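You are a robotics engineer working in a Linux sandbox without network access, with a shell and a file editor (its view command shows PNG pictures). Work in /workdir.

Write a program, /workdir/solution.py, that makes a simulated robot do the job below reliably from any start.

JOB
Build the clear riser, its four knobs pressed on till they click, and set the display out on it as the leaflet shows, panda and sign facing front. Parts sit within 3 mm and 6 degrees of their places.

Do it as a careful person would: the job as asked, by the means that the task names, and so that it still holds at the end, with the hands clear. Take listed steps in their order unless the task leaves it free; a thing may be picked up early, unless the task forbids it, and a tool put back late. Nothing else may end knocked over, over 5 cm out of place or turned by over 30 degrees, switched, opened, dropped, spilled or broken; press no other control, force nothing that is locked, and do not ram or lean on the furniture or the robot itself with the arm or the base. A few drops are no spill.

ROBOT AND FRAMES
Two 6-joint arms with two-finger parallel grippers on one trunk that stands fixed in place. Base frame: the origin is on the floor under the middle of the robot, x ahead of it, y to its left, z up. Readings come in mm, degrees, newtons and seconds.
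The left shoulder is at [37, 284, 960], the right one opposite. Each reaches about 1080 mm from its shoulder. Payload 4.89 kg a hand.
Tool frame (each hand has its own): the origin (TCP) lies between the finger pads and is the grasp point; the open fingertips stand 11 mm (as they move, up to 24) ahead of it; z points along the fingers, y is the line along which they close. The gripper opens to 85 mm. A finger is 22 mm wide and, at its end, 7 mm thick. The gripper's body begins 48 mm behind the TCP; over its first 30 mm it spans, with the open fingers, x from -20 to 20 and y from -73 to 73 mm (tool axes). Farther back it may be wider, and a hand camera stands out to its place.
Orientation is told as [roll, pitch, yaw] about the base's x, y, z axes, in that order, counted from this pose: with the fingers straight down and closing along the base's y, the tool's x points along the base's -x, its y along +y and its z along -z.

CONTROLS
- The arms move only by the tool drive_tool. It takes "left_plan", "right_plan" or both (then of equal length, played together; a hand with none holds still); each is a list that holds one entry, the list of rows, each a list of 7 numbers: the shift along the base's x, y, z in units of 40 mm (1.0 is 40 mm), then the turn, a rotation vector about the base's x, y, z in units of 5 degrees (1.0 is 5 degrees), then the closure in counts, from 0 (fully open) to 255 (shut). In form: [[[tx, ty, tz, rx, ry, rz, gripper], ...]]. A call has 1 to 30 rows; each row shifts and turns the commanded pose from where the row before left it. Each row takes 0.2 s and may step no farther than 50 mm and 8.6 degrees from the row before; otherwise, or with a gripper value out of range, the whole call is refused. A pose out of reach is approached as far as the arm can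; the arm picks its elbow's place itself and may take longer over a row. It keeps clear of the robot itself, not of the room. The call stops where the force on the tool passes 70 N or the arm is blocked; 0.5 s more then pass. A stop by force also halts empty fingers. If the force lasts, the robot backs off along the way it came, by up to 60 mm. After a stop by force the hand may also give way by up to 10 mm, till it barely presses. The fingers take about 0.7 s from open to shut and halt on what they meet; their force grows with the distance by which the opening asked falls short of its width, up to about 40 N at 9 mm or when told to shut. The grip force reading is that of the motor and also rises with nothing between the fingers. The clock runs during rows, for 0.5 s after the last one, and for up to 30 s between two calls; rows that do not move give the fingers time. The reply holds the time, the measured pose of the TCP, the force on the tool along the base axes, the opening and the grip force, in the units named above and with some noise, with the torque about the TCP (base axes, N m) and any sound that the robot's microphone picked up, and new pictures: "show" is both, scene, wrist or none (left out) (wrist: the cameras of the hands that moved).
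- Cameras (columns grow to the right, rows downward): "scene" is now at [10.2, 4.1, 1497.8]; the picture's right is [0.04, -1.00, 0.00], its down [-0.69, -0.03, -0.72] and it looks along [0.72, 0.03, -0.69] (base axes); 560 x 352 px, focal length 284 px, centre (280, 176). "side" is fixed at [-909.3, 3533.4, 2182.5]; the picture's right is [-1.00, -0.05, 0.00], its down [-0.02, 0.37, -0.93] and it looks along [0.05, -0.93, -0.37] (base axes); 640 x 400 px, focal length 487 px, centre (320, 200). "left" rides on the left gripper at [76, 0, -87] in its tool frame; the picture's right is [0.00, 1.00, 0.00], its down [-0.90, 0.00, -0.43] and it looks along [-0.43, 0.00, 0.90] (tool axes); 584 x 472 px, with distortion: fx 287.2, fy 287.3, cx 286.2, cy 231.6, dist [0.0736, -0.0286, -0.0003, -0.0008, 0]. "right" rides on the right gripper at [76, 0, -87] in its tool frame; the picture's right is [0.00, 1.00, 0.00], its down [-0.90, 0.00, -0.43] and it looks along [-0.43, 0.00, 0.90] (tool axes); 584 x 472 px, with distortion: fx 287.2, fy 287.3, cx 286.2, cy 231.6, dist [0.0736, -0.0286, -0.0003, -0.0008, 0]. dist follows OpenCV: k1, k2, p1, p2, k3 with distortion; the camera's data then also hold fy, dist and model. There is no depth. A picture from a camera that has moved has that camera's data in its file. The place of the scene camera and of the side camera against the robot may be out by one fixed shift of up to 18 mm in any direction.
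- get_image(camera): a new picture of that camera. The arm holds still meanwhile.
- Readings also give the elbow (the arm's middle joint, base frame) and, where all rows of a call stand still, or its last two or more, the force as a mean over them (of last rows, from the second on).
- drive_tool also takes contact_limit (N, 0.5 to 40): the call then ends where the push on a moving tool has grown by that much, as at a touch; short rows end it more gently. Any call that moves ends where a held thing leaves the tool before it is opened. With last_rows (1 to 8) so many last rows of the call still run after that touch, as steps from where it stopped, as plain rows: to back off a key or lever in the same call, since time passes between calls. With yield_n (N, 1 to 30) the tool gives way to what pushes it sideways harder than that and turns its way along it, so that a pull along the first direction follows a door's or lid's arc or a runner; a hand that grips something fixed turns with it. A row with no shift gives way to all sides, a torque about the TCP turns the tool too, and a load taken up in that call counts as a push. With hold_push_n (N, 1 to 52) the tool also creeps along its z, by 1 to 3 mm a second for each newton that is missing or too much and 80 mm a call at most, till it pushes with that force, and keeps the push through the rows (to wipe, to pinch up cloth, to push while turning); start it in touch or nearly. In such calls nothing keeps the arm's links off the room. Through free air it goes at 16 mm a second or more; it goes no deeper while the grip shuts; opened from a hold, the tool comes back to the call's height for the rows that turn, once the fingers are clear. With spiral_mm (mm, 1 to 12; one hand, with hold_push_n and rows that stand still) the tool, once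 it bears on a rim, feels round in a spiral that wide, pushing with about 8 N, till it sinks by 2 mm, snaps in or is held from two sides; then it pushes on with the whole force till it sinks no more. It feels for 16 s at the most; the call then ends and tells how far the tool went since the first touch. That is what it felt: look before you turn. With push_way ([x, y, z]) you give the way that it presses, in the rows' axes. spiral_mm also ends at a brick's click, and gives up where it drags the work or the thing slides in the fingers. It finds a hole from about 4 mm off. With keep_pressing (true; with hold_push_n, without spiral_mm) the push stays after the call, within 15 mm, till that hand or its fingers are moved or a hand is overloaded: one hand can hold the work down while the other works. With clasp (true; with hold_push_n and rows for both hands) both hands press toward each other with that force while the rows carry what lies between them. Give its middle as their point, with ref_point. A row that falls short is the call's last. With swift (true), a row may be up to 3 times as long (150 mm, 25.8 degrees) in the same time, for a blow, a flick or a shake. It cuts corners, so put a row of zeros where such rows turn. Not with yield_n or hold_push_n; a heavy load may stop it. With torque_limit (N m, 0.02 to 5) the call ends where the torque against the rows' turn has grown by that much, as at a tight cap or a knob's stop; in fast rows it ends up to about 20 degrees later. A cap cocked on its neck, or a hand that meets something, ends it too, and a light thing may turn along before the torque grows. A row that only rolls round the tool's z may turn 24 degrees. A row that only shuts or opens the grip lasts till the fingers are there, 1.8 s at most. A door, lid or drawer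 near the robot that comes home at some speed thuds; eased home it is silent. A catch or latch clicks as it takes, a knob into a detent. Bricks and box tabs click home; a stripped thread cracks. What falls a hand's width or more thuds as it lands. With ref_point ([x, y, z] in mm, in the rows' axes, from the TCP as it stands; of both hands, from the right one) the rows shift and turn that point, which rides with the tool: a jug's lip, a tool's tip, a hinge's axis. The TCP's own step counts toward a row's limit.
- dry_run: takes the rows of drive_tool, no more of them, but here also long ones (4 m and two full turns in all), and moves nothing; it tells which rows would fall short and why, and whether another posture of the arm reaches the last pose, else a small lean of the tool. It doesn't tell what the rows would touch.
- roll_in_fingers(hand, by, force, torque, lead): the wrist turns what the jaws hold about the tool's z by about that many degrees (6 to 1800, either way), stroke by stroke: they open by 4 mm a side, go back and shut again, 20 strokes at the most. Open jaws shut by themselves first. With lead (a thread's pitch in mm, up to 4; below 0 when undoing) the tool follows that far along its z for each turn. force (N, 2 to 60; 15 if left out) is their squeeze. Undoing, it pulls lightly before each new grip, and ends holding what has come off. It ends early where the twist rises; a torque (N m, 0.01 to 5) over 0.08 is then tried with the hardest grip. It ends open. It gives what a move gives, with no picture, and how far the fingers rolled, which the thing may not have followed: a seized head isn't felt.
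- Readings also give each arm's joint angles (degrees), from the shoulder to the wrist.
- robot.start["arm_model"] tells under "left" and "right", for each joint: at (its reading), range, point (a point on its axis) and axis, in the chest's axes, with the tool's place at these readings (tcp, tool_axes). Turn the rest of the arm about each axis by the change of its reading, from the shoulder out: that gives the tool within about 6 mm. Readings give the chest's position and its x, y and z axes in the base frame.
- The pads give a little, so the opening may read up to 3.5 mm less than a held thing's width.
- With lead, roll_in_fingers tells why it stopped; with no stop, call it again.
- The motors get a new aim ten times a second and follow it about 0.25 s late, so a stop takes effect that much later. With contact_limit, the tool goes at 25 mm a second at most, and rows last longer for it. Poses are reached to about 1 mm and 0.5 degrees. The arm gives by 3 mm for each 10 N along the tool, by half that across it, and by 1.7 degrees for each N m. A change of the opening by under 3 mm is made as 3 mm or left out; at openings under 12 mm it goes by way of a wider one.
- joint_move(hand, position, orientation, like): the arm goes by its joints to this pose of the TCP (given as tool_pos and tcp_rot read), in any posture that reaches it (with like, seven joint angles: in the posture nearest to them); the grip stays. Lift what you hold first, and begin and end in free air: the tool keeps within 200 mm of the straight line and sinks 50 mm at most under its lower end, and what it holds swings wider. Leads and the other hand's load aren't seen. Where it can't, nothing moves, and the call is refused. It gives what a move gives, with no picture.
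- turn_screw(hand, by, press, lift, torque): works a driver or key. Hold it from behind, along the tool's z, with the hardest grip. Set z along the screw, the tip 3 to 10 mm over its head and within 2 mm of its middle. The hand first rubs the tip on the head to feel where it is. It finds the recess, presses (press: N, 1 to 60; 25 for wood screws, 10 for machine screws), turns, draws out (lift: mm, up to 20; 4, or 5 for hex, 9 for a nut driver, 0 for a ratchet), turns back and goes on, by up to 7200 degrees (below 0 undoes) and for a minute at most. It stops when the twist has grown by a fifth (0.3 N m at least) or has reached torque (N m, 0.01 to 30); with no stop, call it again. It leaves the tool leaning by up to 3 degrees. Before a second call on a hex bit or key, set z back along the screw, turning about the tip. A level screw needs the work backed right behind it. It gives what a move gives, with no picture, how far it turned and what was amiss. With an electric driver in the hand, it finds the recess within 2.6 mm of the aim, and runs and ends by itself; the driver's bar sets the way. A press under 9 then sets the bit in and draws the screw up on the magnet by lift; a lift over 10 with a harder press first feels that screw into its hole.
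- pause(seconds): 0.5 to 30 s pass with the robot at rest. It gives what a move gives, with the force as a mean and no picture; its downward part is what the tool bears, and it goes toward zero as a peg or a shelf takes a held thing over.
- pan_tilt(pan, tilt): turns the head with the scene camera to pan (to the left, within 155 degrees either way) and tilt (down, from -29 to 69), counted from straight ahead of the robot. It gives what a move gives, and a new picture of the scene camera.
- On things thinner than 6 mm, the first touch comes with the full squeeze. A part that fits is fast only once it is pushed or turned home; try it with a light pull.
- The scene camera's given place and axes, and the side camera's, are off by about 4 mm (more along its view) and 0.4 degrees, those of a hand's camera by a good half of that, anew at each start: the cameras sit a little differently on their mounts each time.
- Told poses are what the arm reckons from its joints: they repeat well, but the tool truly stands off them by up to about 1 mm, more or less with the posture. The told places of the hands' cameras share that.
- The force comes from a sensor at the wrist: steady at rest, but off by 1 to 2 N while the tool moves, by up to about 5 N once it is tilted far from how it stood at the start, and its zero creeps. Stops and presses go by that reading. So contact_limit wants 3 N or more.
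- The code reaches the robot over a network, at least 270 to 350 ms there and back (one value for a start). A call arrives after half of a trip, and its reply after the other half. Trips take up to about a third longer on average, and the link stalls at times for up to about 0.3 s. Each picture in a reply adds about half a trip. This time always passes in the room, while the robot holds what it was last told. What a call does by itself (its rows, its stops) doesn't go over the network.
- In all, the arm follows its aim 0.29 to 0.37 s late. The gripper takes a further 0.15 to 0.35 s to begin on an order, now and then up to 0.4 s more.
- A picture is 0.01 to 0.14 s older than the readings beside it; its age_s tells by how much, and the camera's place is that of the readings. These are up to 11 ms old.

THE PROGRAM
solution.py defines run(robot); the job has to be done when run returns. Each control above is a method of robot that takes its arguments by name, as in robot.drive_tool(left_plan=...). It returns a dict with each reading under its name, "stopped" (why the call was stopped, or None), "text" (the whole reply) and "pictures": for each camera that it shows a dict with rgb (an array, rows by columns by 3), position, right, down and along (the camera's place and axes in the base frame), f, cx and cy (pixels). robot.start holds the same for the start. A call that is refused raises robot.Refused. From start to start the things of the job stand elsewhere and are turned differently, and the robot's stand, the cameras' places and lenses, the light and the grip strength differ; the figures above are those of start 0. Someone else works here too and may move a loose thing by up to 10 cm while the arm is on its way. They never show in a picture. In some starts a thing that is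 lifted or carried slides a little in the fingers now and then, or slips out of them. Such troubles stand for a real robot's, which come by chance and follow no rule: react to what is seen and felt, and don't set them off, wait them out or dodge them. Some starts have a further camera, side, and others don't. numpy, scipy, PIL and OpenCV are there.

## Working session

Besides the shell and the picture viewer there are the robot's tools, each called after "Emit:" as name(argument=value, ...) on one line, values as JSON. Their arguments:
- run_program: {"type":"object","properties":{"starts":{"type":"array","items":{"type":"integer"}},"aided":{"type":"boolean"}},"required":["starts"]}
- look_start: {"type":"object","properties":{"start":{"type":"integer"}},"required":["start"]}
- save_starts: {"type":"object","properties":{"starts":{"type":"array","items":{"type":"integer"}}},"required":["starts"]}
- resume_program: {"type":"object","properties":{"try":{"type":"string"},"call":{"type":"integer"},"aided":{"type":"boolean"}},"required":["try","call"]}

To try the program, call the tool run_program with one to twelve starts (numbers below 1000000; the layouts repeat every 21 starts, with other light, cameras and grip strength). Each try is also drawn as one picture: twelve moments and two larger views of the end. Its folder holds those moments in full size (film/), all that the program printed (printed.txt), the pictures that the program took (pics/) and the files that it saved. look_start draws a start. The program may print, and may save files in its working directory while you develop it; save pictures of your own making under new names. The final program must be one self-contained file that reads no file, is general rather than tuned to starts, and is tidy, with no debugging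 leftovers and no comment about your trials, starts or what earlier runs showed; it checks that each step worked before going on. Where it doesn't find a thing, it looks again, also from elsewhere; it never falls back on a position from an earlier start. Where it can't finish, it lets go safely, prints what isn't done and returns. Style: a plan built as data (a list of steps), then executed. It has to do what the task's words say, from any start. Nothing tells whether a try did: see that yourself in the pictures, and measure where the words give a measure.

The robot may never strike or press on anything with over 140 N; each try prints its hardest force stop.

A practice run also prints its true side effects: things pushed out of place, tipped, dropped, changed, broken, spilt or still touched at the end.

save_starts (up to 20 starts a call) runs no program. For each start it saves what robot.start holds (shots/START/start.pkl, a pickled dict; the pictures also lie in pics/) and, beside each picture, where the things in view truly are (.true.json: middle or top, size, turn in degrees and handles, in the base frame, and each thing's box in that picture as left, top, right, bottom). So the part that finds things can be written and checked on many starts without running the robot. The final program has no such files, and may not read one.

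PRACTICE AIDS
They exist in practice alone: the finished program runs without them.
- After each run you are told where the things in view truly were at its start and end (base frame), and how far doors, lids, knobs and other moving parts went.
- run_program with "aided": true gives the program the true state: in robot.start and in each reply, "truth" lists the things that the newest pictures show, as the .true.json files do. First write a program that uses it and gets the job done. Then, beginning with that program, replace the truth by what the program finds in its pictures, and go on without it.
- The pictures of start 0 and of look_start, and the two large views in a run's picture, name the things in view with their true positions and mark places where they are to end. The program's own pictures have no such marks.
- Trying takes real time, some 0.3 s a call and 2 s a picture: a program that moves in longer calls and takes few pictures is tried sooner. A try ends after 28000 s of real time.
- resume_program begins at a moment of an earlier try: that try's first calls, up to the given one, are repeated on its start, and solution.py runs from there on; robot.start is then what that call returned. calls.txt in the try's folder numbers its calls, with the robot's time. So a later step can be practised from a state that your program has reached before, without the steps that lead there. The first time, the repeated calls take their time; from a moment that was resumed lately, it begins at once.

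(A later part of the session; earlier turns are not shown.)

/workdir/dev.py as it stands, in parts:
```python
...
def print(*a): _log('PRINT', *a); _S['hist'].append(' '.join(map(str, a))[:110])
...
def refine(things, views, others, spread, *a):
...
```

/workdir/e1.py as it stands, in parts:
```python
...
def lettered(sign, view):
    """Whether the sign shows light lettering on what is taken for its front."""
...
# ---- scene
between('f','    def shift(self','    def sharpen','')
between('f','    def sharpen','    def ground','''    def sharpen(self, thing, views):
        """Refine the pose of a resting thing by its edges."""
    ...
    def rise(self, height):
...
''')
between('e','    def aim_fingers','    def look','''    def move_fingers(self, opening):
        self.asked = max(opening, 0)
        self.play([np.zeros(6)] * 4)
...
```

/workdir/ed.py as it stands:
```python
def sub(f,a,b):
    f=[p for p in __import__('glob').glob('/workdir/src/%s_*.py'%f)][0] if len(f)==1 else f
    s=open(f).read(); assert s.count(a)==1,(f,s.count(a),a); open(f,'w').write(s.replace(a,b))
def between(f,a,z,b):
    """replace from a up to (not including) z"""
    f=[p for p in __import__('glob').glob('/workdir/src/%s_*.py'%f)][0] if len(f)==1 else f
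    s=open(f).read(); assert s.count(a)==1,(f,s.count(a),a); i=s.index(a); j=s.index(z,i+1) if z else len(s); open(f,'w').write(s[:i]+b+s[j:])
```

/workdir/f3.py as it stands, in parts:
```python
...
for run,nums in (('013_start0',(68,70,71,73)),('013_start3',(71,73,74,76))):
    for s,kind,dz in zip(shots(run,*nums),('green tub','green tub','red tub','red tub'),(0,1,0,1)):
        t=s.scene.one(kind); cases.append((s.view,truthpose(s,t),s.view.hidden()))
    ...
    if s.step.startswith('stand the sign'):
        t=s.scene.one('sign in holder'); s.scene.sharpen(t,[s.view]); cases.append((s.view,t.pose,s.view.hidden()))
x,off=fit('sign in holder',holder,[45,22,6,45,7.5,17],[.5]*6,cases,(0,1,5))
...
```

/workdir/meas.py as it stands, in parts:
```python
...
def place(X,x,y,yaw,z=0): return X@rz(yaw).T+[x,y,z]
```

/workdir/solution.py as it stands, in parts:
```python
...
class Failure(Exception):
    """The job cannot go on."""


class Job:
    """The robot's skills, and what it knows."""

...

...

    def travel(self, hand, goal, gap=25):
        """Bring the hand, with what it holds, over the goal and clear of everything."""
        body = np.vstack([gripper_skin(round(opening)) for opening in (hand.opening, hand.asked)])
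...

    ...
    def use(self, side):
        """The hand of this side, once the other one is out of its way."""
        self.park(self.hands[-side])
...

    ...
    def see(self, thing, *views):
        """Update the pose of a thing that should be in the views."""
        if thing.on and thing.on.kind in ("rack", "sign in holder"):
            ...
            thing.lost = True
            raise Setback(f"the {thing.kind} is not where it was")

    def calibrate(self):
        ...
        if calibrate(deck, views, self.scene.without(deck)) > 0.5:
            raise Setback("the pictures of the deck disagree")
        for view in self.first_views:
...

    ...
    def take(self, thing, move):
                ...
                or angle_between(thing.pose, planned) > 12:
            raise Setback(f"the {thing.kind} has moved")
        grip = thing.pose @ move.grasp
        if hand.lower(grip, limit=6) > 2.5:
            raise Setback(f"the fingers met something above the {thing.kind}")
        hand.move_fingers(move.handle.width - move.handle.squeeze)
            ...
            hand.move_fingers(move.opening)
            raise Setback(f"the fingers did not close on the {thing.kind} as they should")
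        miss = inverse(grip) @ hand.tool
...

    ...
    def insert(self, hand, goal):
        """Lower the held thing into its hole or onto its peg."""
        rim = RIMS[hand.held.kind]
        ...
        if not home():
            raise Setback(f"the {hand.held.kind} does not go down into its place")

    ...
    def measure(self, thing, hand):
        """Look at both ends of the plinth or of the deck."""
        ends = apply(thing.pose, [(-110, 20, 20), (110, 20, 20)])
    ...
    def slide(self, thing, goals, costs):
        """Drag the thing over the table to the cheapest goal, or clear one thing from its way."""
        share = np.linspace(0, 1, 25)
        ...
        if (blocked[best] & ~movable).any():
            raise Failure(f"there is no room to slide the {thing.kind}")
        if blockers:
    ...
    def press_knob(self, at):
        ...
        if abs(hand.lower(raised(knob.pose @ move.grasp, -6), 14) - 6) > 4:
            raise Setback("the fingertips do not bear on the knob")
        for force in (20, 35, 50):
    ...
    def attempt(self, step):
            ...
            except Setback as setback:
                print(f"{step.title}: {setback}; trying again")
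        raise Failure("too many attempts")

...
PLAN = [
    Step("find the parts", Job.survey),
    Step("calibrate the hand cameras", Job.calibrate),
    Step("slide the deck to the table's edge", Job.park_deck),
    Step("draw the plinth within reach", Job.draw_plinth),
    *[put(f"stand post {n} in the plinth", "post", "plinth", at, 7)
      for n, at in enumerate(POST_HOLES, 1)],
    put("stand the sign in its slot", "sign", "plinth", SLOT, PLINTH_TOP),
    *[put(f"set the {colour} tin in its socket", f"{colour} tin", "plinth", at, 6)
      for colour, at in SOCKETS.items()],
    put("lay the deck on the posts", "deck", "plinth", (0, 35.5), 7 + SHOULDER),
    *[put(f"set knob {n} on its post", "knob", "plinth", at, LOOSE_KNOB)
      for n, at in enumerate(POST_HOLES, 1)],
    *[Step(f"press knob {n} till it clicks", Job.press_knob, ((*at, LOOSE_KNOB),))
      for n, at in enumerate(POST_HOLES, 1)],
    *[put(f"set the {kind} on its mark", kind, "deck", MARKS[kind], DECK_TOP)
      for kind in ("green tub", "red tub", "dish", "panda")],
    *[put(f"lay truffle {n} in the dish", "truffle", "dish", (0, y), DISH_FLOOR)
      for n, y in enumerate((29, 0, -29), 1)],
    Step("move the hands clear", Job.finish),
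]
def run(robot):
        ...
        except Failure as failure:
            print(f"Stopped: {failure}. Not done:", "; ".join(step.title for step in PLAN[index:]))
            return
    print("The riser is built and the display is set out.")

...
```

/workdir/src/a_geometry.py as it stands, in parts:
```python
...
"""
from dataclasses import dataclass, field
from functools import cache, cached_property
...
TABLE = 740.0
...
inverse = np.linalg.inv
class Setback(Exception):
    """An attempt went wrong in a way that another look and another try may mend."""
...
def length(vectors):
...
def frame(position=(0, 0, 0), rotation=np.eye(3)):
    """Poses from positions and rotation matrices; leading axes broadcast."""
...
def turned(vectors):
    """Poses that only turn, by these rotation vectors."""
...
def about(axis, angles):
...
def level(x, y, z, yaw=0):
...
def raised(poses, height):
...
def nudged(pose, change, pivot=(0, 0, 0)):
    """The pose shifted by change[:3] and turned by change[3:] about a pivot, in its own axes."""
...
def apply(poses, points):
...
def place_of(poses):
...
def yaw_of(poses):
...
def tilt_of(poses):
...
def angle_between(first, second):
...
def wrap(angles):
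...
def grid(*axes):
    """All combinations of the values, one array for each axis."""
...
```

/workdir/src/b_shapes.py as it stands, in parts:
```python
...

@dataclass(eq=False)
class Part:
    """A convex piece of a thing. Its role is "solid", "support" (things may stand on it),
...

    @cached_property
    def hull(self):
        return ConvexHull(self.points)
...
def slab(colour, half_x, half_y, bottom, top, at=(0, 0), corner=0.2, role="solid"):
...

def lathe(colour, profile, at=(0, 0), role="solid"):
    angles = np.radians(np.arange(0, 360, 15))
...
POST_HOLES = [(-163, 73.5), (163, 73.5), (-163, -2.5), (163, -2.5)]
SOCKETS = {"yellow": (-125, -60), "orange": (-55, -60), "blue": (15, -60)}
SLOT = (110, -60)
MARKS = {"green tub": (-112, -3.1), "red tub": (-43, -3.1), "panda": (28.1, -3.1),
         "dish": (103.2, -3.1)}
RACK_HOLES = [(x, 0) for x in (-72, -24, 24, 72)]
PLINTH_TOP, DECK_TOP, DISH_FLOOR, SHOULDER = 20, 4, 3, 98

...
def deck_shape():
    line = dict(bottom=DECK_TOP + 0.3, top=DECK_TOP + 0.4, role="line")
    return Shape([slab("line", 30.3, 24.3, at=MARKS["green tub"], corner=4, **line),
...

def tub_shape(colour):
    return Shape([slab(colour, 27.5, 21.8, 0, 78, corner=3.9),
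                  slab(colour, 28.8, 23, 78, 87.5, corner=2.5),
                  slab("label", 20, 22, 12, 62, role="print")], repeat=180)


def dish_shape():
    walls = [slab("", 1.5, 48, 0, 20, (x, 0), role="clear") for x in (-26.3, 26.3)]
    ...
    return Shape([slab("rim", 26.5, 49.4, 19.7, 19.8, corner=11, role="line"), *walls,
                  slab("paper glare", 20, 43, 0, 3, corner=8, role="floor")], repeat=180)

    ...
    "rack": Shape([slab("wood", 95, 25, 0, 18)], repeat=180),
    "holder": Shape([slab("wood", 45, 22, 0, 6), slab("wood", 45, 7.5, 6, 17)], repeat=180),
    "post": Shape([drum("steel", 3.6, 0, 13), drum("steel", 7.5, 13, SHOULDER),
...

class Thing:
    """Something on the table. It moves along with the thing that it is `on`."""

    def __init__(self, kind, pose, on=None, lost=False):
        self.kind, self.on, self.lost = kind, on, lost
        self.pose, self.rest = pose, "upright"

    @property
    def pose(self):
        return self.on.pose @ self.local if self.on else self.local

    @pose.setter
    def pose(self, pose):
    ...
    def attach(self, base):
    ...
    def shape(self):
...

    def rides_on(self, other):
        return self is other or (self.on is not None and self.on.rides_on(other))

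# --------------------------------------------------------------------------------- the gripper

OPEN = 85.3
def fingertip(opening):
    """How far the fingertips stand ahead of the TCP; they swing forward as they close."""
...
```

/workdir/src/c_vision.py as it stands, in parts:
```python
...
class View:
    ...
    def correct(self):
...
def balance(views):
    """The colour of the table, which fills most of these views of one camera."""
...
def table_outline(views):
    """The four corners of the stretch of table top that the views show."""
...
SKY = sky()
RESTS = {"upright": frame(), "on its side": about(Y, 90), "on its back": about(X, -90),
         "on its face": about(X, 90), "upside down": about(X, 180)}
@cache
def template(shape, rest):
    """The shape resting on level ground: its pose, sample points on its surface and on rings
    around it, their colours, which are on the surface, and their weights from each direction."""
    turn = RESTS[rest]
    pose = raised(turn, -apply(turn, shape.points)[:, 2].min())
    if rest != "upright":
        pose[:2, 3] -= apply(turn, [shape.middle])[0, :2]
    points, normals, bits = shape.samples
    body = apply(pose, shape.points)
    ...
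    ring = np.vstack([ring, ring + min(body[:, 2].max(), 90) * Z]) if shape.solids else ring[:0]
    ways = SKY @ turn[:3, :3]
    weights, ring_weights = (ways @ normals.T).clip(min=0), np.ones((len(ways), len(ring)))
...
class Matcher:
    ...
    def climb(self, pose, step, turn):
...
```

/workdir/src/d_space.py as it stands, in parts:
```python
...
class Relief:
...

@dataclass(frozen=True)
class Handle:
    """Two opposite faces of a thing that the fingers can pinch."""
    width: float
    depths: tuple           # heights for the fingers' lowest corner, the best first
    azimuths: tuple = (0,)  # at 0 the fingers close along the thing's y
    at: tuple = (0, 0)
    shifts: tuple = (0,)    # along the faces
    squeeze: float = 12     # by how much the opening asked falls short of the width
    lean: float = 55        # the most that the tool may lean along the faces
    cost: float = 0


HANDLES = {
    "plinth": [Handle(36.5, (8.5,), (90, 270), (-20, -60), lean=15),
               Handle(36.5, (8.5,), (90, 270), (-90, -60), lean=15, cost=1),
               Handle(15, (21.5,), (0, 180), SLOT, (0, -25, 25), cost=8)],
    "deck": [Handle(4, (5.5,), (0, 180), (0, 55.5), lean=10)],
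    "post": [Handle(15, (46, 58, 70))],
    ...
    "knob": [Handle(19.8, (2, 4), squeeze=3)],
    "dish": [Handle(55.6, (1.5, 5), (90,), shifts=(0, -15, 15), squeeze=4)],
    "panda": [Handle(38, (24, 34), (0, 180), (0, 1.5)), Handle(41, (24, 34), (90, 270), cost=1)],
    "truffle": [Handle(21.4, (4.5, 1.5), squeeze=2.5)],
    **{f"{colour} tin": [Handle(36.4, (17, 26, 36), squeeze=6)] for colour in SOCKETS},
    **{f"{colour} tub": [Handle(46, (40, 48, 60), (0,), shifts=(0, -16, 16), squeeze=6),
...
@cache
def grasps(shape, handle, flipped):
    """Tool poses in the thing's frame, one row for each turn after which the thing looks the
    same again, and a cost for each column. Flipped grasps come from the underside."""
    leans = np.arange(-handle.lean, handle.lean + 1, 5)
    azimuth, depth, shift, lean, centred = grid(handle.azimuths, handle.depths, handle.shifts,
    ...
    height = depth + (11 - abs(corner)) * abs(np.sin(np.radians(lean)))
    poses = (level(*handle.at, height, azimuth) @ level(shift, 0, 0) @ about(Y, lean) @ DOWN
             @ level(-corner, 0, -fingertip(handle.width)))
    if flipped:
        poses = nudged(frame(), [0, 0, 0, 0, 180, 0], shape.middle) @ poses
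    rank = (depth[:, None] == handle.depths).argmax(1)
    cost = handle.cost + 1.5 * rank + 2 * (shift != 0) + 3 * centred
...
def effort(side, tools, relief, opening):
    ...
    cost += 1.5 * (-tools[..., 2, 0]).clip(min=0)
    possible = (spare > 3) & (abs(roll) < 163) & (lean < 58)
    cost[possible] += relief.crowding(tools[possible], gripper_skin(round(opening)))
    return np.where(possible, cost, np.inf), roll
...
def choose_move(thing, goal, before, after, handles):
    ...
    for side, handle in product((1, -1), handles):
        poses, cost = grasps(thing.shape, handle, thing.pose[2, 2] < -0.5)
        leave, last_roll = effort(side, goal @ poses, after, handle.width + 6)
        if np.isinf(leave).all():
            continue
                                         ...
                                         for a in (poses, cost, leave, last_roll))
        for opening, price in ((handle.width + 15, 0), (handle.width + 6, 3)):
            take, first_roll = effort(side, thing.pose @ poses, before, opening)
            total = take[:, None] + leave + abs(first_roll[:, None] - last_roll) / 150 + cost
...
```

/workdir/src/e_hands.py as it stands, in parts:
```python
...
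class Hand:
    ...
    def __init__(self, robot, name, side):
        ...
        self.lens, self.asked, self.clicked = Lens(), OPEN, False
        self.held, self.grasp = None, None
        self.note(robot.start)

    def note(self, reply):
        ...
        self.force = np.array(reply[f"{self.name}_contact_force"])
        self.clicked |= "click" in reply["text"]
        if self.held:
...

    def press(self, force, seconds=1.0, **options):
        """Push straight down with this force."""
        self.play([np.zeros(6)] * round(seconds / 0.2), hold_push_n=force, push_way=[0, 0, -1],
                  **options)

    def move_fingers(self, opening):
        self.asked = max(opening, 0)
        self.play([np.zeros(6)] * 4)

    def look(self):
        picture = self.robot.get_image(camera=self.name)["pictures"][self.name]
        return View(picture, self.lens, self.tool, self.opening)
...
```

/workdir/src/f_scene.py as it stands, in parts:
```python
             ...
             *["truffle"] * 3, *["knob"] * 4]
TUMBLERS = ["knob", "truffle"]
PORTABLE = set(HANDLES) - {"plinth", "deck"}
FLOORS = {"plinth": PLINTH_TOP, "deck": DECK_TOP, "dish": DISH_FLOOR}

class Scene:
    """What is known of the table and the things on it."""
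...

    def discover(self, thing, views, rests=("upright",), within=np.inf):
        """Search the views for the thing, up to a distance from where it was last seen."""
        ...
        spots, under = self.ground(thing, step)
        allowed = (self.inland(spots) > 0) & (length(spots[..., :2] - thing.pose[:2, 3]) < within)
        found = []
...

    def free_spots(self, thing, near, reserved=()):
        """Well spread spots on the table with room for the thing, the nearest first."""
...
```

View /workdir/v/b.png

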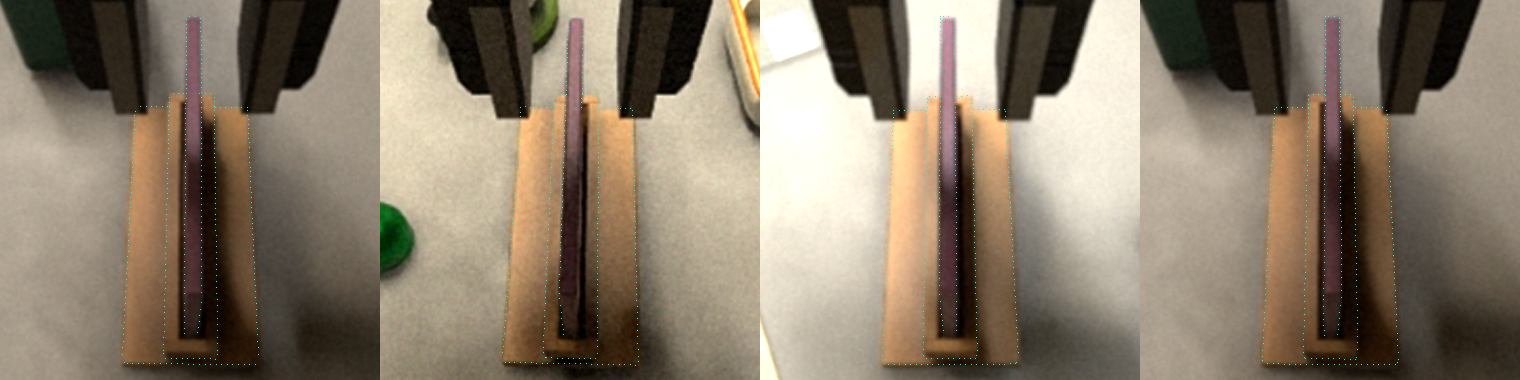

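```bash
cd /workdir && cp -r src src_013 && cat > x2.py <<'E'
from ed import *
# ---------------- shapes
sub('b','''def lathe(colour''','''def soft_box(colour, half_x, half_y, bottom, top, radius):
    """A box with all of its edges rounded."""
    insets = [(radius * (1 - np.cos(a)), radius * (1 - np.sin(a))) for a in np.radians([0, 45, 80])]
    return Part(colour, np.vstack([
        slab(colour, half_x - side, half_y - side, bottom + end, top - end, corner=radius - side).points
        for side, end in insets]))


def lathe(colour''')
between('b','def tub_shape','def dish_shape','''def tub_shape(colour):
    return Shape([soft_box(colour, 27.4, 21.3, 0, 84, 3.4), soft_box(colour, 29, 23, 76.6, 88, 3.9),
                  slab("label", 20.1, 21.5, 15.6, 60.8, role="print")], repeat=180)


''')
sub('b','PLINTH_TOP, DECK_TOP, DISH_FLOOR, SHOULDER = 20, 4, 3, 98','PLINTH_TOP, DECK_TOP, DISH_FLOOR, SHOULDER = 20, 5, 4, 98')
sub('b','bottom=DECK_TOP + 0.3, top=DECK_TOP + 0.4','bottom=DECK_TOP - 0.5, top=DECK_TOP - 0.4')
sub('b','slab("wood", 45, 7.5, 6, 17)','slab("wood", 45, 8, 6, 18)')
sub('b','slab("paper glare", 20, 43, 0, 3,','slab("paper glare", 20, 43, 0, DISH_FLOOR - 1,')
sub('b','''@dataclass(eq=False)
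class Shape:''','''TIPS = {"upright": (0, 0, 0), "on its side": (0, 90, 0), "upside down": (180, 0, 0),
        "on its back": (-90, 0, 0), "on its face": (90, 0, 0), "on its other side": (0, -90, 0)}


@dataclass(eq=False)
class Shape:''')
sub('b','''    @cached_property
    def solids(self):''','''    def resting(self, rest):
        """Its pose when it rests this way on level ground, over the origin."""
        if rest == "upright":
            return frame()
        pose = turned(TIPS[rest]) @ frame(-self.middle)
        return raised(pose, -apply(pose, self.points)[:, 2].min())

    @cached_property
    def rests(self):
        """The ways in which it can rest without being held up."""
        sizes = {rest: np.ptp(apply(self.resting(rest), self.points), axis=0)
                 for rest in list(TIPS)[:{15: 3, 180: 4, 360: 6}[self.repeat]]}
        return [rest for rest, size in sizes.items() if size[2] < 3 * size.min()]

    @cached_property
    def solids(self):''')
between('b','class Thing:','    @property\n    def pose','''class Thing:
    """Something on the table. It moves along with the thing that it is `on`, and its `rim` tells
    how deep it sits in a hole of that thing, or over a peg."""

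    def __init__(self, kind, pose, on=None, rim=0, lost=False):
        self.kind, self.on, self.rim, self.lost = kind, on, rim, lost
        self.pose, self.rest = pose, "upright"
        self.measured = False       # whether its yaw is known better than one picture tells it
        self.seats = []             # where it was last bound for, and where it was taken from

''')
sub('b','''# --------------------------------------------------------------------------------- the gripper''','''@dataclass
class Seat:
    """A place for a thing, in the frame of the thing under it or, without one, on the table."""
    base: Thing
    place: np.ndarray
    rim: float = 0

    @property
    def pose(self):
        return self.base.pose @ self.place if self.base else self.place

    def receive(self, thing):
        thing.on, thing.local, thing.rim = self.base, self.place, self.rim
        thing.rest = max(TIPS, key=lambda rest: turned(TIPS[rest])[2] @ self.place[2])


# --------------------------------------------------------------------------------- the gripper''')
# ---------------- vision
between('c','RESTS = {','@cache\ndef template','\n\n')
sub('c','''    turn = RESTS[rest]
    pose = raised(turn, -apply(turn, shape.points)[:, 2].min())
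    if rest != "upright":
        pose[:2, 3] -= apply(turn, [shape.middle])[0, :2]
''','''    pose = shape.resting(rest)
''')
sub('c','ways = SKY @ turn[:3, :3]','ways = SKY @ pose[:3, :3]')
# ---------------- space
sub('d','''    lean: float = 55        # the most that the tool may lean along the faces
    cost: float = 0
''','''    gap: float = 7          # by how much the fingers open to let go
    lean: float = 55        # the most that the tool may lean along the faces
    turns: int = 15         # the thing is put down turned by a multiple of this
    cost: float = 0
    rest: str = "upright"   # how the thing rests in the frame that all this is given in
''')
sub('d','Handle(4, (5.5,), (0, 180), (0, 55.5), lean=10)','Handle(4, (DECK_TOP + 1.2,), (0, 180), (0, 55.5), lean=10)')
sub('d','''"dish": [Handle(55.6, (1.5, 5), (90,), shifts=(0, -15, 15), squeeze=4)],''','''"dish": [Handle(55.6, (1.5, 5), (90,), shifts=(0, -15, 15), squeeze=4),
             Handle(3, (DISH_FLOOR + 2,), (90, 270), (26, 0), (0, -15, 15), gap=5, lean=15, cost=6)],''')
sub('d','Handle(21.4, (4.5, 1.5), squeeze=2.5)','Handle(21.4, (4.5, 1.5), squeeze=2.5, gap=3.5, turns=180)')
sub('d','Handle(36.4, (17, 26, 36), squeeze=6)','Handle(36.4, (17, 26, 36))')
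sub('d','''@cache
def grasps(shape, handle, flipped):
    """Tool poses in the thing's frame, one row for each turn after which the thing looks the
    same again, and a cost for each column. Flipped grasps come from the underside."""''','''def handles_of(thing):
    """Its usual handles if the thing is upright; else across its middle, as it lies."""
    usual = HANDLES[thing.kind]
    if thing.rest == "upright":
        return usual
    body = apply(thing.shape.resting(thing.rest), thing_skin(thing.shape)[:, :3])
    widths = {(90, 270): np.ptp(body[abs(body[:, 1]) < 11, 0]),
              (0, 180): np.ptp(body[abs(body[:, 0]) < 11, 1])}
    return [Handle(width, (1.2, 8, 20), azimuths, shifts=(0, -2, 2), squeeze=usual[0].squeeze + 1,
                   rest=thing.rest) for azimuths, width in widths.items() if width < OPEN - 4]


@cache
def grasps(shape, handle):
    """Tool poses in the thing's frame, one row for each turn after which the thing looks the
    same again, and a cost for each column."""''')
sub('d','''    poses = (level(*handle.at, height, azimuth) @ level(shift, 0, 0) @ about(Y, lean) @ DOWN
             @ level(-corner, 0, -fingertip(handle.width)))
    if flipped:
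        poses = nudged(frame(), [0, 0, 0, 0, 180, 0], shape.middle) @ poses
''','''    poses = (inverse(shape.resting(handle.rest)) @ level(*handle.at, height, azimuth)
             @ level(shift, 0, 0) @ about(Y, lean) @ DOWN
             @ level(-corner, 0, -fingertip(handle.width)))
''')
sub('d','& (lean < 58)\n','& (lean < 58) & (abs(tools[..., 2, 1]) < 0.2)\n')
sub('d','''        poses, cost = grasps(thing.shape, handle, thing.pose[2, 2] < -0.5)
        leave, last_roll = effort(side, goal @ poses, after, handle.width + 6)
''','''        poses, cost = grasps(thing.shape, handle)
        leave, last_roll = effort(side, goal @ poses, after, min(handle.width + handle.gap, OPEN))
        leave[np.arange(0, 360, thing.shape.repeat) % handle.turns > 0] = np.inf
''')
sub('d','''        for opening, price in ((handle.width + 15, 0), (handle.width + 6, 3)):
''','''        for gap, price in ((15, 0), (handle.gap, 3)):
            opening = min(handle.width + gap, OPEN)
''')
# ---------------- hands
sub('e','''        self.held, self.grasp = None, None
''','''        self.held, self.grasp, self.handle, self.tries = None, None, None, 0
''')
sub('e','''self.clicked |= "click" in reply["text"]''','''self.clicked |= "snap" in reply["text"] or "click" in reply["text"]''')
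between('e','    def press(','    def move_fingers','''    def press(self, force, seconds=1.0, **options):
        """Push straight down with this force, then ease off. Returns the force that was reached."""
        self.play([np.zeros(6)] * round(seconds / 0.2), hold_push_n=force, push_way=[0, 0, -1],
                  **options)
        reached = self.force[2]
        for _ in range(3):
            if self.force[2] > 5:
                self.rise(0.25 * (self.force[2] - 2))
        return reached

''')
sub('e','self.asked = max(opening, 0)','self.asked = float(np.clip(opening, 0, OPEN))')
# ---------------- scene
sub('f','TUMBLERS = ["knob", "truffle"]\n','')
between('f','    def sharpen','    def ground','''    def sharpen(self, thing, views, reaches=(5, 3, 2, 2)):
        """Refine the pose of a resting thing by its edges, and by those of the parts set in it."""
        group = [rider for rider in self.riders(thing) if rider is thing or rider.rim]
        turn = 6 if thing.shows_yaw and not (thing.measured and len(views) == 1) else 0
        return refine(group, views, self.without(*group), [4, 4, 0, 0, 0, turn], reaches)

    def confirm(self, thing, views):
        """Whether the views show the thing about where it should be; if so, update its pose."""
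        matcher = Matcher(thing.shape, views, self.without(thing), thing.rest)
        expected, fits = thing.pose, []
        starts = [expected]
        if not thing.measured:
            spot = matcher.climb(expected @ inverse(matcher.rest), 3, 4 * thing.shows_yaw)
            starts.append(spot @ matcher.rest)
        for thing.pose in starts:
            fits.append((*self.sharpen(thing, views), thing.pose))
        count, share, pose = max(fits, key=lambda fit: fit[0])
        likeness = matcher.likeness(pose @ inverse(matcher.rest))
        there = count >= 10 and (share > 0.5 or share > 0.3 and (likeness > 0.4 or count > 100))
        thing.pose = pose if there else expected
        return there

''')
sub('b','''    def rides_on(self''','''    @property
    def shows_yaw(self):
        return self.shape.repeat > 15 or self.rest != "upright"

    def rides_on(self''')
between('f','    def discover','    def free_spots','''    def discover(self, thing, views, rests=("upright",), within=np.inf, skip=()):
        """Search the views for the thing, up to a distance from where it was last seen,
        but not around the points to skip."""
        step = 5 if thing.kind == "deck" else float(np.clip(thing.shape.radius / 5, 4, 16))
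        spots, under = self.ground(thing, step)
        allowed = (self.inland(spots) > 0) & (length(spots[..., :2] - thing.pose[:2, 3]) < within)
        for point in skip:
            allowed &= length(spots[..., :2] - point[:2]) > 15
        found = []
        for rest in rests:
            matcher = Matcher(thing.shape, views, self.without(*self.riders(thing)), rest)
            spot = matcher.search(spots, allowed, step)
            if spot is not None and self.inland(place_of(spot)) > 0 \\
                    and matcher.likeness(spot, 0.1) > 0.42:
                found.append((matcher.likeness(spot), rest, spot, matcher.rest))
        if not found:
            return False
        _, thing.rest, spot, resting = max(found, key=lambda entry: entry[0])
        thing.on = under.flat[length(spots - place_of(spot)).argmin()]
        thing.pose, thing.rim, thing.measured = spot @ resting, 0, False
        self.sharpen(thing, views)
        return True

    def identify(self, thing, views, rests):
        """Settle how a thing rests, by close views from several sides."""
        return self.discover(thing, views, rests, within=40) and self.confirm(thing, views)

''')
E
python x2.py && cat > src/g_job.py <<'E'

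# ------------------------------------------------------------------------------------- the job

OVERVIEW = {1: [(620, 480, 0), (830, 420, -8), (700, 150, -3)],
            -1: [(720, -450, -3), (830, -200, -8), (620, -80, 0)]}
CALIBRATION = [(260, -70, 0), (185, -70, 8), (185, 20, -8), (260, 70, 0), (185, 110, 0),
               (200, 140, -12)]
SHALLOW = ["knob", "truffle", "dish", "deck"]   # these cannot hang much lower in the fingers


class Failure(Exception):
    """The job cannot go on."""


class Job:
    """The robot's skills, and what it knows."""

    def __init__(self, robot):
        self.hands = {1: Hand(robot, "left", 1), -1: Hand(robot, "right", -1)}
        self.scene, self.first_views = None, []
        self.placed, self.clicked = {}, set()

    # ---- moving about

    def travel(self, hand, goal, gap=25):
        """Bring the hand, with what it holds, over the goal and clear of everything."""
        body = np.vstack([gripper_skin(round(opening)) for opening in (hand.opening, hand.asked)])
        if hand.held:
            load = thing_skin(hand.held.shape)
            body = np.vstack([body, np.c_[apply(inverse(hand.grasp), load[:, :3]), load[:, 3]]])
        carried = self.scene.riders(hand.held) if hand.held else []
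        relief = Relief([thing for thing in (self.scene.things if self.scene else [])
                         if thing not in carried and not thing.loose])
        path = relief.route(hand.side, hand.tool, goal, body, gap)
        hand.go(path[:2] + path[3::2] + path[-1:], 20 if hand.held else 49)

    def park(self, hand):
        rest = tool_pose((540, 520 * hand.side, 1060), (0, 0, 0))
        if length(place_of(hand.tool) - place_of(rest)) > 10:
            self.travel(hand, rest)

    def use(self, side):
        """The hand of this side, once the other one is out of its way."""
        self.park(self.hands[-side])
        return self.hands[side]

    def view_from(self, hand, pose):
        self.travel(hand, pose)
        return hand.look()

    def overview(self, side):
        hand = self.use(side)
        return [self.view_from(hand, tool_pose((x, y, 1080), (0, pitch, 0)))
                for x, y, pitch in OVERVIEW[side]]

    def look_around(self, point, distance, pitch, yaws):
        """Views of a point from several sides."""
        hand = self.use(1 if point[1] > 0 else -1)
        if not hand.held:
            hand.asked = OPEN
        return [self.view_from(hand, vantage(point, distance, (0, pitch, yaw))) for yaw in yaws]

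    # ---- finding things

    def survey(self):
        views = self.first_views = []
        for side, hand in self.hands.items():
            views += self.overview(side)
            hand.lens.grey = balance(views[-3:])
        scene = self.scene = Scene(table_outline(views))
        for kind in INVENTORY:
            scene.things.append(Thing(kind, frame(), lost=True))
            scene.things[-1].lost = not scene.discover(scene.things[-1], views)

    def list_parts(self):
        """Add the posts, which stand in their rack, and the sign, which stands in its holder."""
        rack, holder = self.scene.one("rack"), self.scene.one("sign in holder")
        front = 0 if holder.pose[0, 1] > 0 else 180
        self.scene.things += [Thing("sign", holder.pose @ level(0, 0, 6, front), holder, 12)]
        self.scene.things += [Thing("post", rack.pose @ level(x, y, 5), rack, 13)
                              for x, y in RACK_HOLES]

    def lookouts(self, last):
        """Ever more views in which to search, each with how far from the last place to do so."""
        if self.scene.inland(last) > -50:
            yield self.look_around(last, 330, -5, (-60, 0, 60)), 220
        yield self.overview(1) + self.overview(-1), np.inf
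        for y, x in product((-420, -140, 140, 420), (700, 950)):
            yield self.look_around(np.array([x, y, TABLE]), 330, -10, (-100, 100)), np.inf

    def search(self, thing):
        """Look for a lost thing: in the holes that it may sit in, around where it was,
        and then all over the table."""
        last, mistaken = thing.centre * (1, 1, 0) + TABLE * Z, []
        for seat in thing.seats:
            if seat.rim and length(place_of(seat.pose)[:2] - last[:2]) < 100:
                seat.receive(thing)
                if self.sits(thing, self.look_around(thing.centre, 230, -15, (-50, 50))):
                    return
        for views, within in self.lookouts(last):
            for _ in range(3):
                if not self.scene.discover(thing, views, rests_of(thing), last, within, mistaken):
                    break
                mistaken.append(thing.centre)
                if self.examine(thing):
                    return
        raise Failure(f"the {thing.kind} is nowhere to be seen")

    def examine(self, thing):
        """Whether close views from all round show the thing; they tell how it rests."""
        thing.lost = False
        distance = min(130 + 2 * thing.shape.radius, 330)
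        views = self.look_around(thing.centre, distance, -18, (-120, -40, 40, 120))
        thing.lost = not self.scene.identify(thing, views, rests_of(thing))
        return not thing.lost

    def sits(self, thing, views):
        """Whether the views show the thing on the seat that it was given."""
        if thing.on:
            self.see(thing.on, *views)
        seat = thing.pose
        thing.lost = not self.scene.confirm(thing, views)
        if thing.rim and thing.kind != "deck":
            thing.pose = seat
        return not thing.lost

    def see(self, thing, *views):
        """Update the pose of a thing that should be in the views."""
        if not self.scene.confirm(thing, views):
            thing.lost = True
            raise Setback(f"the {thing.kind} is not where it was")

    def measure(self, thing, hand):
        """Look at both ends of the plinth or of the deck."""
        ends = apply(thing.pose, [(-110, 20, 20), (110, 20, 20)])
        views = [self.view_from(hand, vantage(end, 270, (0, -5, 0))) for end in ends]
        self.see(thing, *views)
        thing.measured = True
        return views

    def calibrate(self):
        deck, views = self.scene.one("deck"), []
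        for side in (-1, 1):
            hand = self.use(side)
            target = deck.centre * (1, 1, 0) + TABLE * Z + 30 * side * Y
            views += [self.view_from(hand, vantage(target, distance, (0, pitch, -side * yaw)))
                      for distance, yaw, pitch in CALIBRATION]
        self.scene.sharpen(deck, views, (12, 8, 5))
        if calibrate(deck, views, self.scene.without(deck)) > 0.5:
            for hand in self.hands.values():
                hand.lens.error = np.zeros(7)
            deck.lost = True
            raise Setback("the pictures of the deck disagree")
        for view in self.first_views:
            view.correct()
        for thing in self.scene.without(deck):
            if thing.on is None:
                self.scene.confirm(thing, self.first_views)

    # ---- taking, carrying and setting down

    def plan(self, thing, goal):
        group = self.scene.riders(thing)
        others = self.scene.without(*group)
        before = Relief(others if thing.kind == "plinth" else others + group)
        return choose_move(thing, goal, before, Relief(others), handles_of(thing))

    def take(self, thing, move):
        hand = self.use(move.side)
        hand.asked, planned = move.opening, thing.pose
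        seen = thing.on if thing.on and thing.on.kind in ("rack", "sign in holder") else thing
        self.see(seen, self.view_from(hand, planned @ move.grasp))
        if length(place_of(thing.pose) - place_of(planned)) > 12 \
                or angle_between(thing.pose, planned) > 12:
            raise Setback(f"the {thing.kind} has moved")
        grip = thing.pose @ move.grasp
        if hand.lower(grip, limit=6) > 2.5:
            seen.lost = True
            raise Setback(f"the fingers met something above the {thing.kind}")
        hand.move_fingers(move.handle.width - move.handle.squeeze)
        if abs(hand.opening - move.handle.width) > min(move.handle.squeeze - 1.3, 3.5):
            hand.move_fingers(move.opening)
            self.travel(hand, hand.tool)
            seen.lost = True
            raise Setback(f"the fingers did not close on the {thing.kind} as they should")
        miss = inverse(grip) @ hand.tool
        hand.grasp = move.grasp @ frame(place_of(miss) * (1, 0, 1))
        hand.held, hand.handle, hand.tries = thing, move.handle, 0
        if seen.kind == "sign in holder":
            seen.kind = "holder"
        thing.seats = [Seat(thing.on, thing.local, thing.rim)]
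        thing.attach(None)
        thing.rim, thing.measured = 0, False
        return hand

    def release(self, hand):
        hand.held = None
        hand.move_fingers(hand.opening + hand.handle.gap)
        self.travel(hand, hand.tool)

    def insert(self, hand, goal, rim):
        """Lower the held thing into its hole or onto its peg."""
        def home():
            return hand.tool[2, 3] - (goal @ hand.grasp)[2, 3] < 3

        def sink():
            hand.lower(goal @ hand.grasp, rim + 8)
            if not home():
                hand.press(8)
            return home()

        if sink():
            return
        # It has missed, or it has slid down in the fingers: a touch beside the seat tells which.
        hand.rise(rim + 6)
        beside = frame(6 * hand.tool[:3, 1] + rim * Z) @ goal
        slid = max(hand.lower(beside @ hand.grasp, 45), 0)
        hand.grasp = raised(hand.grasp, slid)
        hand.rise(6)
        if not sink():
            hand.press(10, spiral_mm=5)
        if not home():
            raise Setback(f"the {hand.held.kind} does not go down into its place")

    def set_down(self, hand, seat):
        """Bring the held thing to the seat, let go of it there and look at it."""
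        thing = hand.held
        self.travel(hand, seat.pose @ hand.grasp, 16 if thing.kind in SHALLOW else 38)
        if thing.kind == "deck":
            refine([thing], [hand.look()], [], [2, 2, 8, 3, 3, 2], (14, 8, 4, 2))
            hand.grasp = inverse(thing.pose) @ hand.tool
        elif seat.base:
            self.see(seat.base, hand.look())
        hand.clicked = False
        if seat.rim:
            self.insert(hand, seat.pose, seat.rim)
        else:
            hand.lower(seat.pose @ hand.grasp, 10)
        if hand.clicked:
            self.clicked.add(thing)
        seat.receive(thing)
        self.release(hand)
        if not self.check(hand, thing):
            raise Setback(f"the {thing.kind} is not where it was put")

    def check(self, hand, thing):
        """Whether a thing that the hand has just let go of is where it should be."""
        if thing.on is None:
            return self.examine(thing)
        if thing.kind != "sign":
            return self.sits(thing, [hand.look()])
        view = self.view_from(hand, vantage(thing.centre, 190, (0, -20, yaw_of(thing.pose) + 90)))
        if self.sits(thing, [view]) and not lettered(thing, view):
            thing.pose = thing.pose @ about(Z, 180)
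        return not thing.lost

    def deliver(self, hand):
        """Set the held thing down: on its goal or, after two tries, back where it came from;
        failing that too, on whatever is under it."""
        thing, choice = hand.held, hand.tries // 2
        hand.tries += 1
        if choice < len(thing.seats):
            self.set_down(hand, thing.seats[choice])
            return
        height = apply(thing.pose, thing.shape.points)[:, 2].min() - TABLE
        hand.lower(raised(hand.tool, -height))
        self.release(hand)
        thing.lost = True

    def carry(self, thing, move, seat):
        hand = self.take(thing, move)
        thing.seats.insert(0, Seat(seat.base, seat.place @ move.spin, seat.rim))
        self.deliver(hand)

    def transfer(self, thing, seat):
        """Move the thing to the seat if that can be done at once, else to a spot on the way.
        A thing that has fallen over is first stood up, if it can stand."""
        fallen = thing.rest != "upright" and "upright" in thing.shape.rests
        move = None if fallen else self.plan(thing, seat.pose)
        if move is None:
            move, seat = self.relay(thing, None if fallen else seat.pose)
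        elif thing.kind == "deck":
            self.measure(seat.base, self.use(move.side))
        self.carry(thing, move, seat)

    def relay(self, thing, goal=None, reserved=()):
        """A move to a free spot on the table, and that spot. The thing ends upright if it can,
        and within reach of the goal if one is set."""
        near = thing.centre if goal is None else place_of(goal)
        spots = list(islice(self.scene.free_spots(thing, near, reserved), 10))
        for rest, spot, yaw in product(thing.shape.rests[:2], spots, (-90, 0, 90, 180)):
            seat = Seat(None, level(*spot, yaw) @ thing.shape.resting(rest))
            move = self.plan(thing, seat.pose)
            waiting = Thing(thing.kind, seat.pose)
            seat.receive(waiting)
            if move and (goal is None or self.plan(waiting, goal)):
                return move, seat
        raise Failure(f"there is no way to take the {thing.kind}")

    # ---- making room

    def slide(self, thing, goals, costs):
        """Drag the thing over the table to the cheapest goal, or clear one thing from its way."""
        share = np.linspace(0, 1, 25)
        index, bulge_x, bulge_y = grid(range(len(goals)), (0, -40, 40), (0, -50, 50, -100, 100))
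        places = np.linspace(place_of(thing.pose), place_of(goals[index]), 25, axis=1)
        places += np.c_[bulge_x, bulge_y, 0 * index][:, None] * np.sin(np.pi * share)[:, None]
        yaws = yaw_of(thing.pose) + np.outer(wrap(yaw_of(goals[index]) - yaw_of(thing.pose)), share)
        paths = frame(places) @ about(Z, yaws)
        others, blocked = self.scene.in_the_way(thing, paths[:, 2:], 7)
        movable = np.array([other.kind in PORTABLE and other.on is None for other in others])
        cost = costs[index] + np.hypot(bulge_x, bulge_y) / 60 + blocked @ np.where(movable, 3, 100)
        cost += 0.7 * self.scene.in_the_way(thing, paths[:, -1:], 25)[1].sum(1)
        best = cost.argmin()
        path, blockers = paths[best], list(compress(others, blocked[best] & movable))
        if (blocked[best] & ~movable).any():
            raise Failure(f"there is no room to slide the {thing.kind}")
        if blockers:
            swept = [Thing(thing.kind, pose) for pose in path[::3]]
            self.carry(blockers[0], *self.relay(blockers[0], reserved=swept))
            return
        move = self.plan(thing, path[-1])
        if move is None:
            raise Failure(f"there is no way to take the {thing.kind}")
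        hand = self.take(thing, move)
        thing.seats = []
        drift = place_of(thing.pose) - place_of(path[0])
        hand.go(frame(np.outer(1 - share, drift))[1:] @ path[1:] @ hand.grasp, 12)
        self.release(hand)
        thing.pose = level(*thing.pose[:2, 3], TABLE, yaw_of(thing.pose))
        self.see(thing, self.view_from(hand, raised(hand.tool, 70)))

    # ---- the steps; those that return False have done a part of their work and are called again

    def park_deck(self):
        deck = self.scene.one("deck")
        yaw = -90 if deck.pose[0, 1] > 0 else 90
        spare = self.scene.inland(place_of(deck.pose) * X) - (30 if yaw < 0 else 42)
        if abs(spare) < 6 and abs(yaw_of(deck.pose) - yaw) < 2.5:
            return True
        sideways = np.arange(-60, 61, 20)
        self.slide(deck, level(deck.pose[0, 3] - spare, deck.pose[1, 3] + sideways, TABLE, yaw),
                   abs(sideways) / 40)
        return False

    def draw_plinth(self):
        plinth, deck = self.scene.one("plinth"), self.scene.one("deck")
        x = deck.pose[0, 3] + (182 if deck.pose[0, 1] > 0 else 165)
        ys = np.arange(-60, 141, 10)
        self.slide(plinth, level(x, ys, TABLE, -90), ((ys - 55) / 55) ** 2)
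        return abs(plinth.pose[0, 3] - x) < 10 and abs(yaw_of(plinth.pose) + 90) < 5

    def gauge(self, kind):
        self.measure(self.scene.one(kind), self.use(1))

    def put(self, kind, base, place, rim):
        seat = Seat(self.scene.one(base), level(*place), rim)
        taken = [thing for key, thing in self.placed.items() if key != (kind, place)]
        thing = min((thing for thing in self.scene.all(kind) if thing not in taken),
                    key=lambda thing: length(thing.centre - place_of(seat.pose)))
        if not seat.holds(thing):
            self.transfer(thing, seat)
            return False
        self.placed[kind, place] = thing
        return True

    def press_knob(self, place):
        knob = self.placed["knob", place]
        if knob in self.clicked:
            return
        relief = Relief(self.scene.without(knob))
        move = choose_move(knob, knob.pose, relief, relief, [KNOB_TOP])
        if move is None:
            raise Failure("there is no way to reach the knob")
        hand = self.use(move.side)
        hand.asked, hand.clicked = 0, False
        self.see(knob.on, self.view_from(hand, knob.pose @ move.grasp))
        if abs(hand.lower(raised(knob.pose @ move.grasp, -6), 14) - 6) > 4:
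            raise Setback("the fingertips do not bear on the knob")
        for force in (20, 35, 50):
            reached = hand.press(force, 2)
            if hand.clicked:
                break
        self.travel(hand, hand.tool)
        if not hand.clicked and reached < 46:
            raise Setback("the knob has not clicked")

    def look_over(self, steps):
        """Look at everything on the deck again, and go through these steps once more."""
        deck = self.scene.one("deck")
        views = self.measure(deck, self.use(1 if self.hands[1].tool[1, 3] < 400 else -1))
        for thing in self.scene.riders(deck)[1:]:
            self.see(thing, *views)
        return all(step.action(self, *step.details) for step in steps)

    def finish(self):
        for hand in self.hands.values():
            self.park(hand)

    # ---- keeping at it

    def recover(self):
        """Find again what is lost, and set down what is still held."""
        for thing in self.scene.things if self.scene else []:
            if thing.lost:
                self.search(thing)
        for hand in self.hands.values():
            if hand.held:
                self.deliver(hand)

    def attempt(self, step):
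        for _ in range(20):
            try:
                self.recover()
                if step.action(self, *step.details) in (None, True):
                    return
            except Setback as setback:
                print(f"{step.title}: {setback}; trying again")
        raise Failure("too many attempts")

    def give_up(self):
        """Put back what is held and move the hands clear."""
        for hand in self.hands.values():
            hand.tries = max(hand.tries, 2)
            while hand.held and hand.tries < 8:
                with suppress(Setback):
                    self.deliver(hand)
        with suppress(Setback):
            self.finish()


@dataclass(frozen=True)
class Step:
    title: str
    action: object
    details: tuple = ()


def put(title, kind, base, at, height, rim=0):
    return Step(title, Job.put, (kind, base, (*at, height), rim))


POST_FOOT = 7
LOOSE_KNOB = POST_FOOT + SHOULDER + DECK_TOP + 1.4
DISPLAY = [
    *[put(f"set the {kind} on its mark", kind, "deck", MARKS[kind], DECK_TOP)
      for kind in ("green tub", "red tub", "dish", "panda")],
    *[put(f"lay truffle {n} in the dish", "truffle", "dish", (0, y), DISH_FLOOR)
      for n, y in enumerate((29, 0, -29), 1)],
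]
PLAN = [
    Step("find the parts", Job.survey),
    Step("count the posts and the sign", Job.list_parts),
    Step("calibrate the hand cameras", Job.calibrate),
    Step("slide the deck to the table's edge", Job.park_deck),
    Step("draw the plinth within reach", Job.draw_plinth),
    Step("measure the plinth", Job.gauge, ("plinth",)),
    *[put(f"stand post {n} in the plinth", "post", "plinth", at, POST_FOOT, rim=13)
      for n, at in enumerate(POST_HOLES, 1)],
    put("stand the sign in its slot", "sign", "plinth", SLOT, PLINTH_TOP, rim=12),
    *[put(f"set the {colour} tin in its socket", f"{colour} tin", "plinth", at, 6, rim=14)
      for colour, at in SOCKETS.items()],
    put("lay the deck on the posts", "deck", "plinth", (0, 35.5), POST_FOOT + SHOULDER, rim=15),
    *[put(f"set knob {n} on its post", "knob", "plinth", at, LOOSE_KNOB, rim=8.5)
      for n, at in enumerate(POST_HOLES, 1)],
    *[Step(f"press knob {n} till it clicks", Job.press_knob, ((*at, LOOSE_KNOB),))
      for n, at in enumerate(POST_HOLES, 1)],
    Step("measure the deck", Job.gauge, ("deck",)),
    *DISPLAY,
    Step("look the display over", Job.look_over, (DISPLAY,)),
    Step("move the hands clear", Job.finish),
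]


def run(robot):
    job = Job(robot)
    for index, step in enumerate(PLAN):
        try:
            job.attempt(step)
        except Failure as failure:
            job.give_up()
            print(f"Stopped: {failure}. Not done:", "; ".join(step.title for step in PLAN[index:]))
            return
    print("The riser is built and the display is set out.")
E
cat > x3.py <<'E'
from ed import *
sub('a','from dataclasses import','from contextlib import suppress\nfrom dataclasses import')
sub('b','''    def receive(self, thing):''','''    def holds(self, thing):
        """Whether the thing sits here, well within what the job allows."""
        miss, repeat = inverse(self.pose) @ thing.pose, thing.shape.repeat
        turn = abs((yaw_of(miss) + repeat / 2) % repeat - repeat / 2) * thing.shows_yaw
        near = length(place_of(miss)) < (3 if thing.kind == "deck" else 2)
        return thing.on is self.base and near and max(turn, tilt_of(miss)) < 4

    def receive(self, thing):''')
sub('f','rests=("upright",), within=np.inf, skip=()):\n        """Search the views for the thing, up to a distance from where it was last seen,\n        but not around the points to skip."""','rests=("upright",), near=Z, within=np.inf, skip=()):\n        """Search the views for the thing, within a distance of a point, but not where told to skip."""')
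sub('f','length(spots[..., :2] - thing.pose[:2, 3]) < within','length(spots[..., :2] - near[:2]) < within')
sub('f','self.discover(thing, views, rests, within=40)','self.discover(thing, views, rests, thing.centre, 40)')
sub('f','''class Scene:''','''def rests_of(thing):
    return thing.shape.rests if thing.kind in PORTABLE else ["upright"]


class Scene:''')
E
python x3.py; grep -n "loose" src/*.py
```

```text
src/g_job.py:33:                         if thing not in carried and not thing.loose])
```

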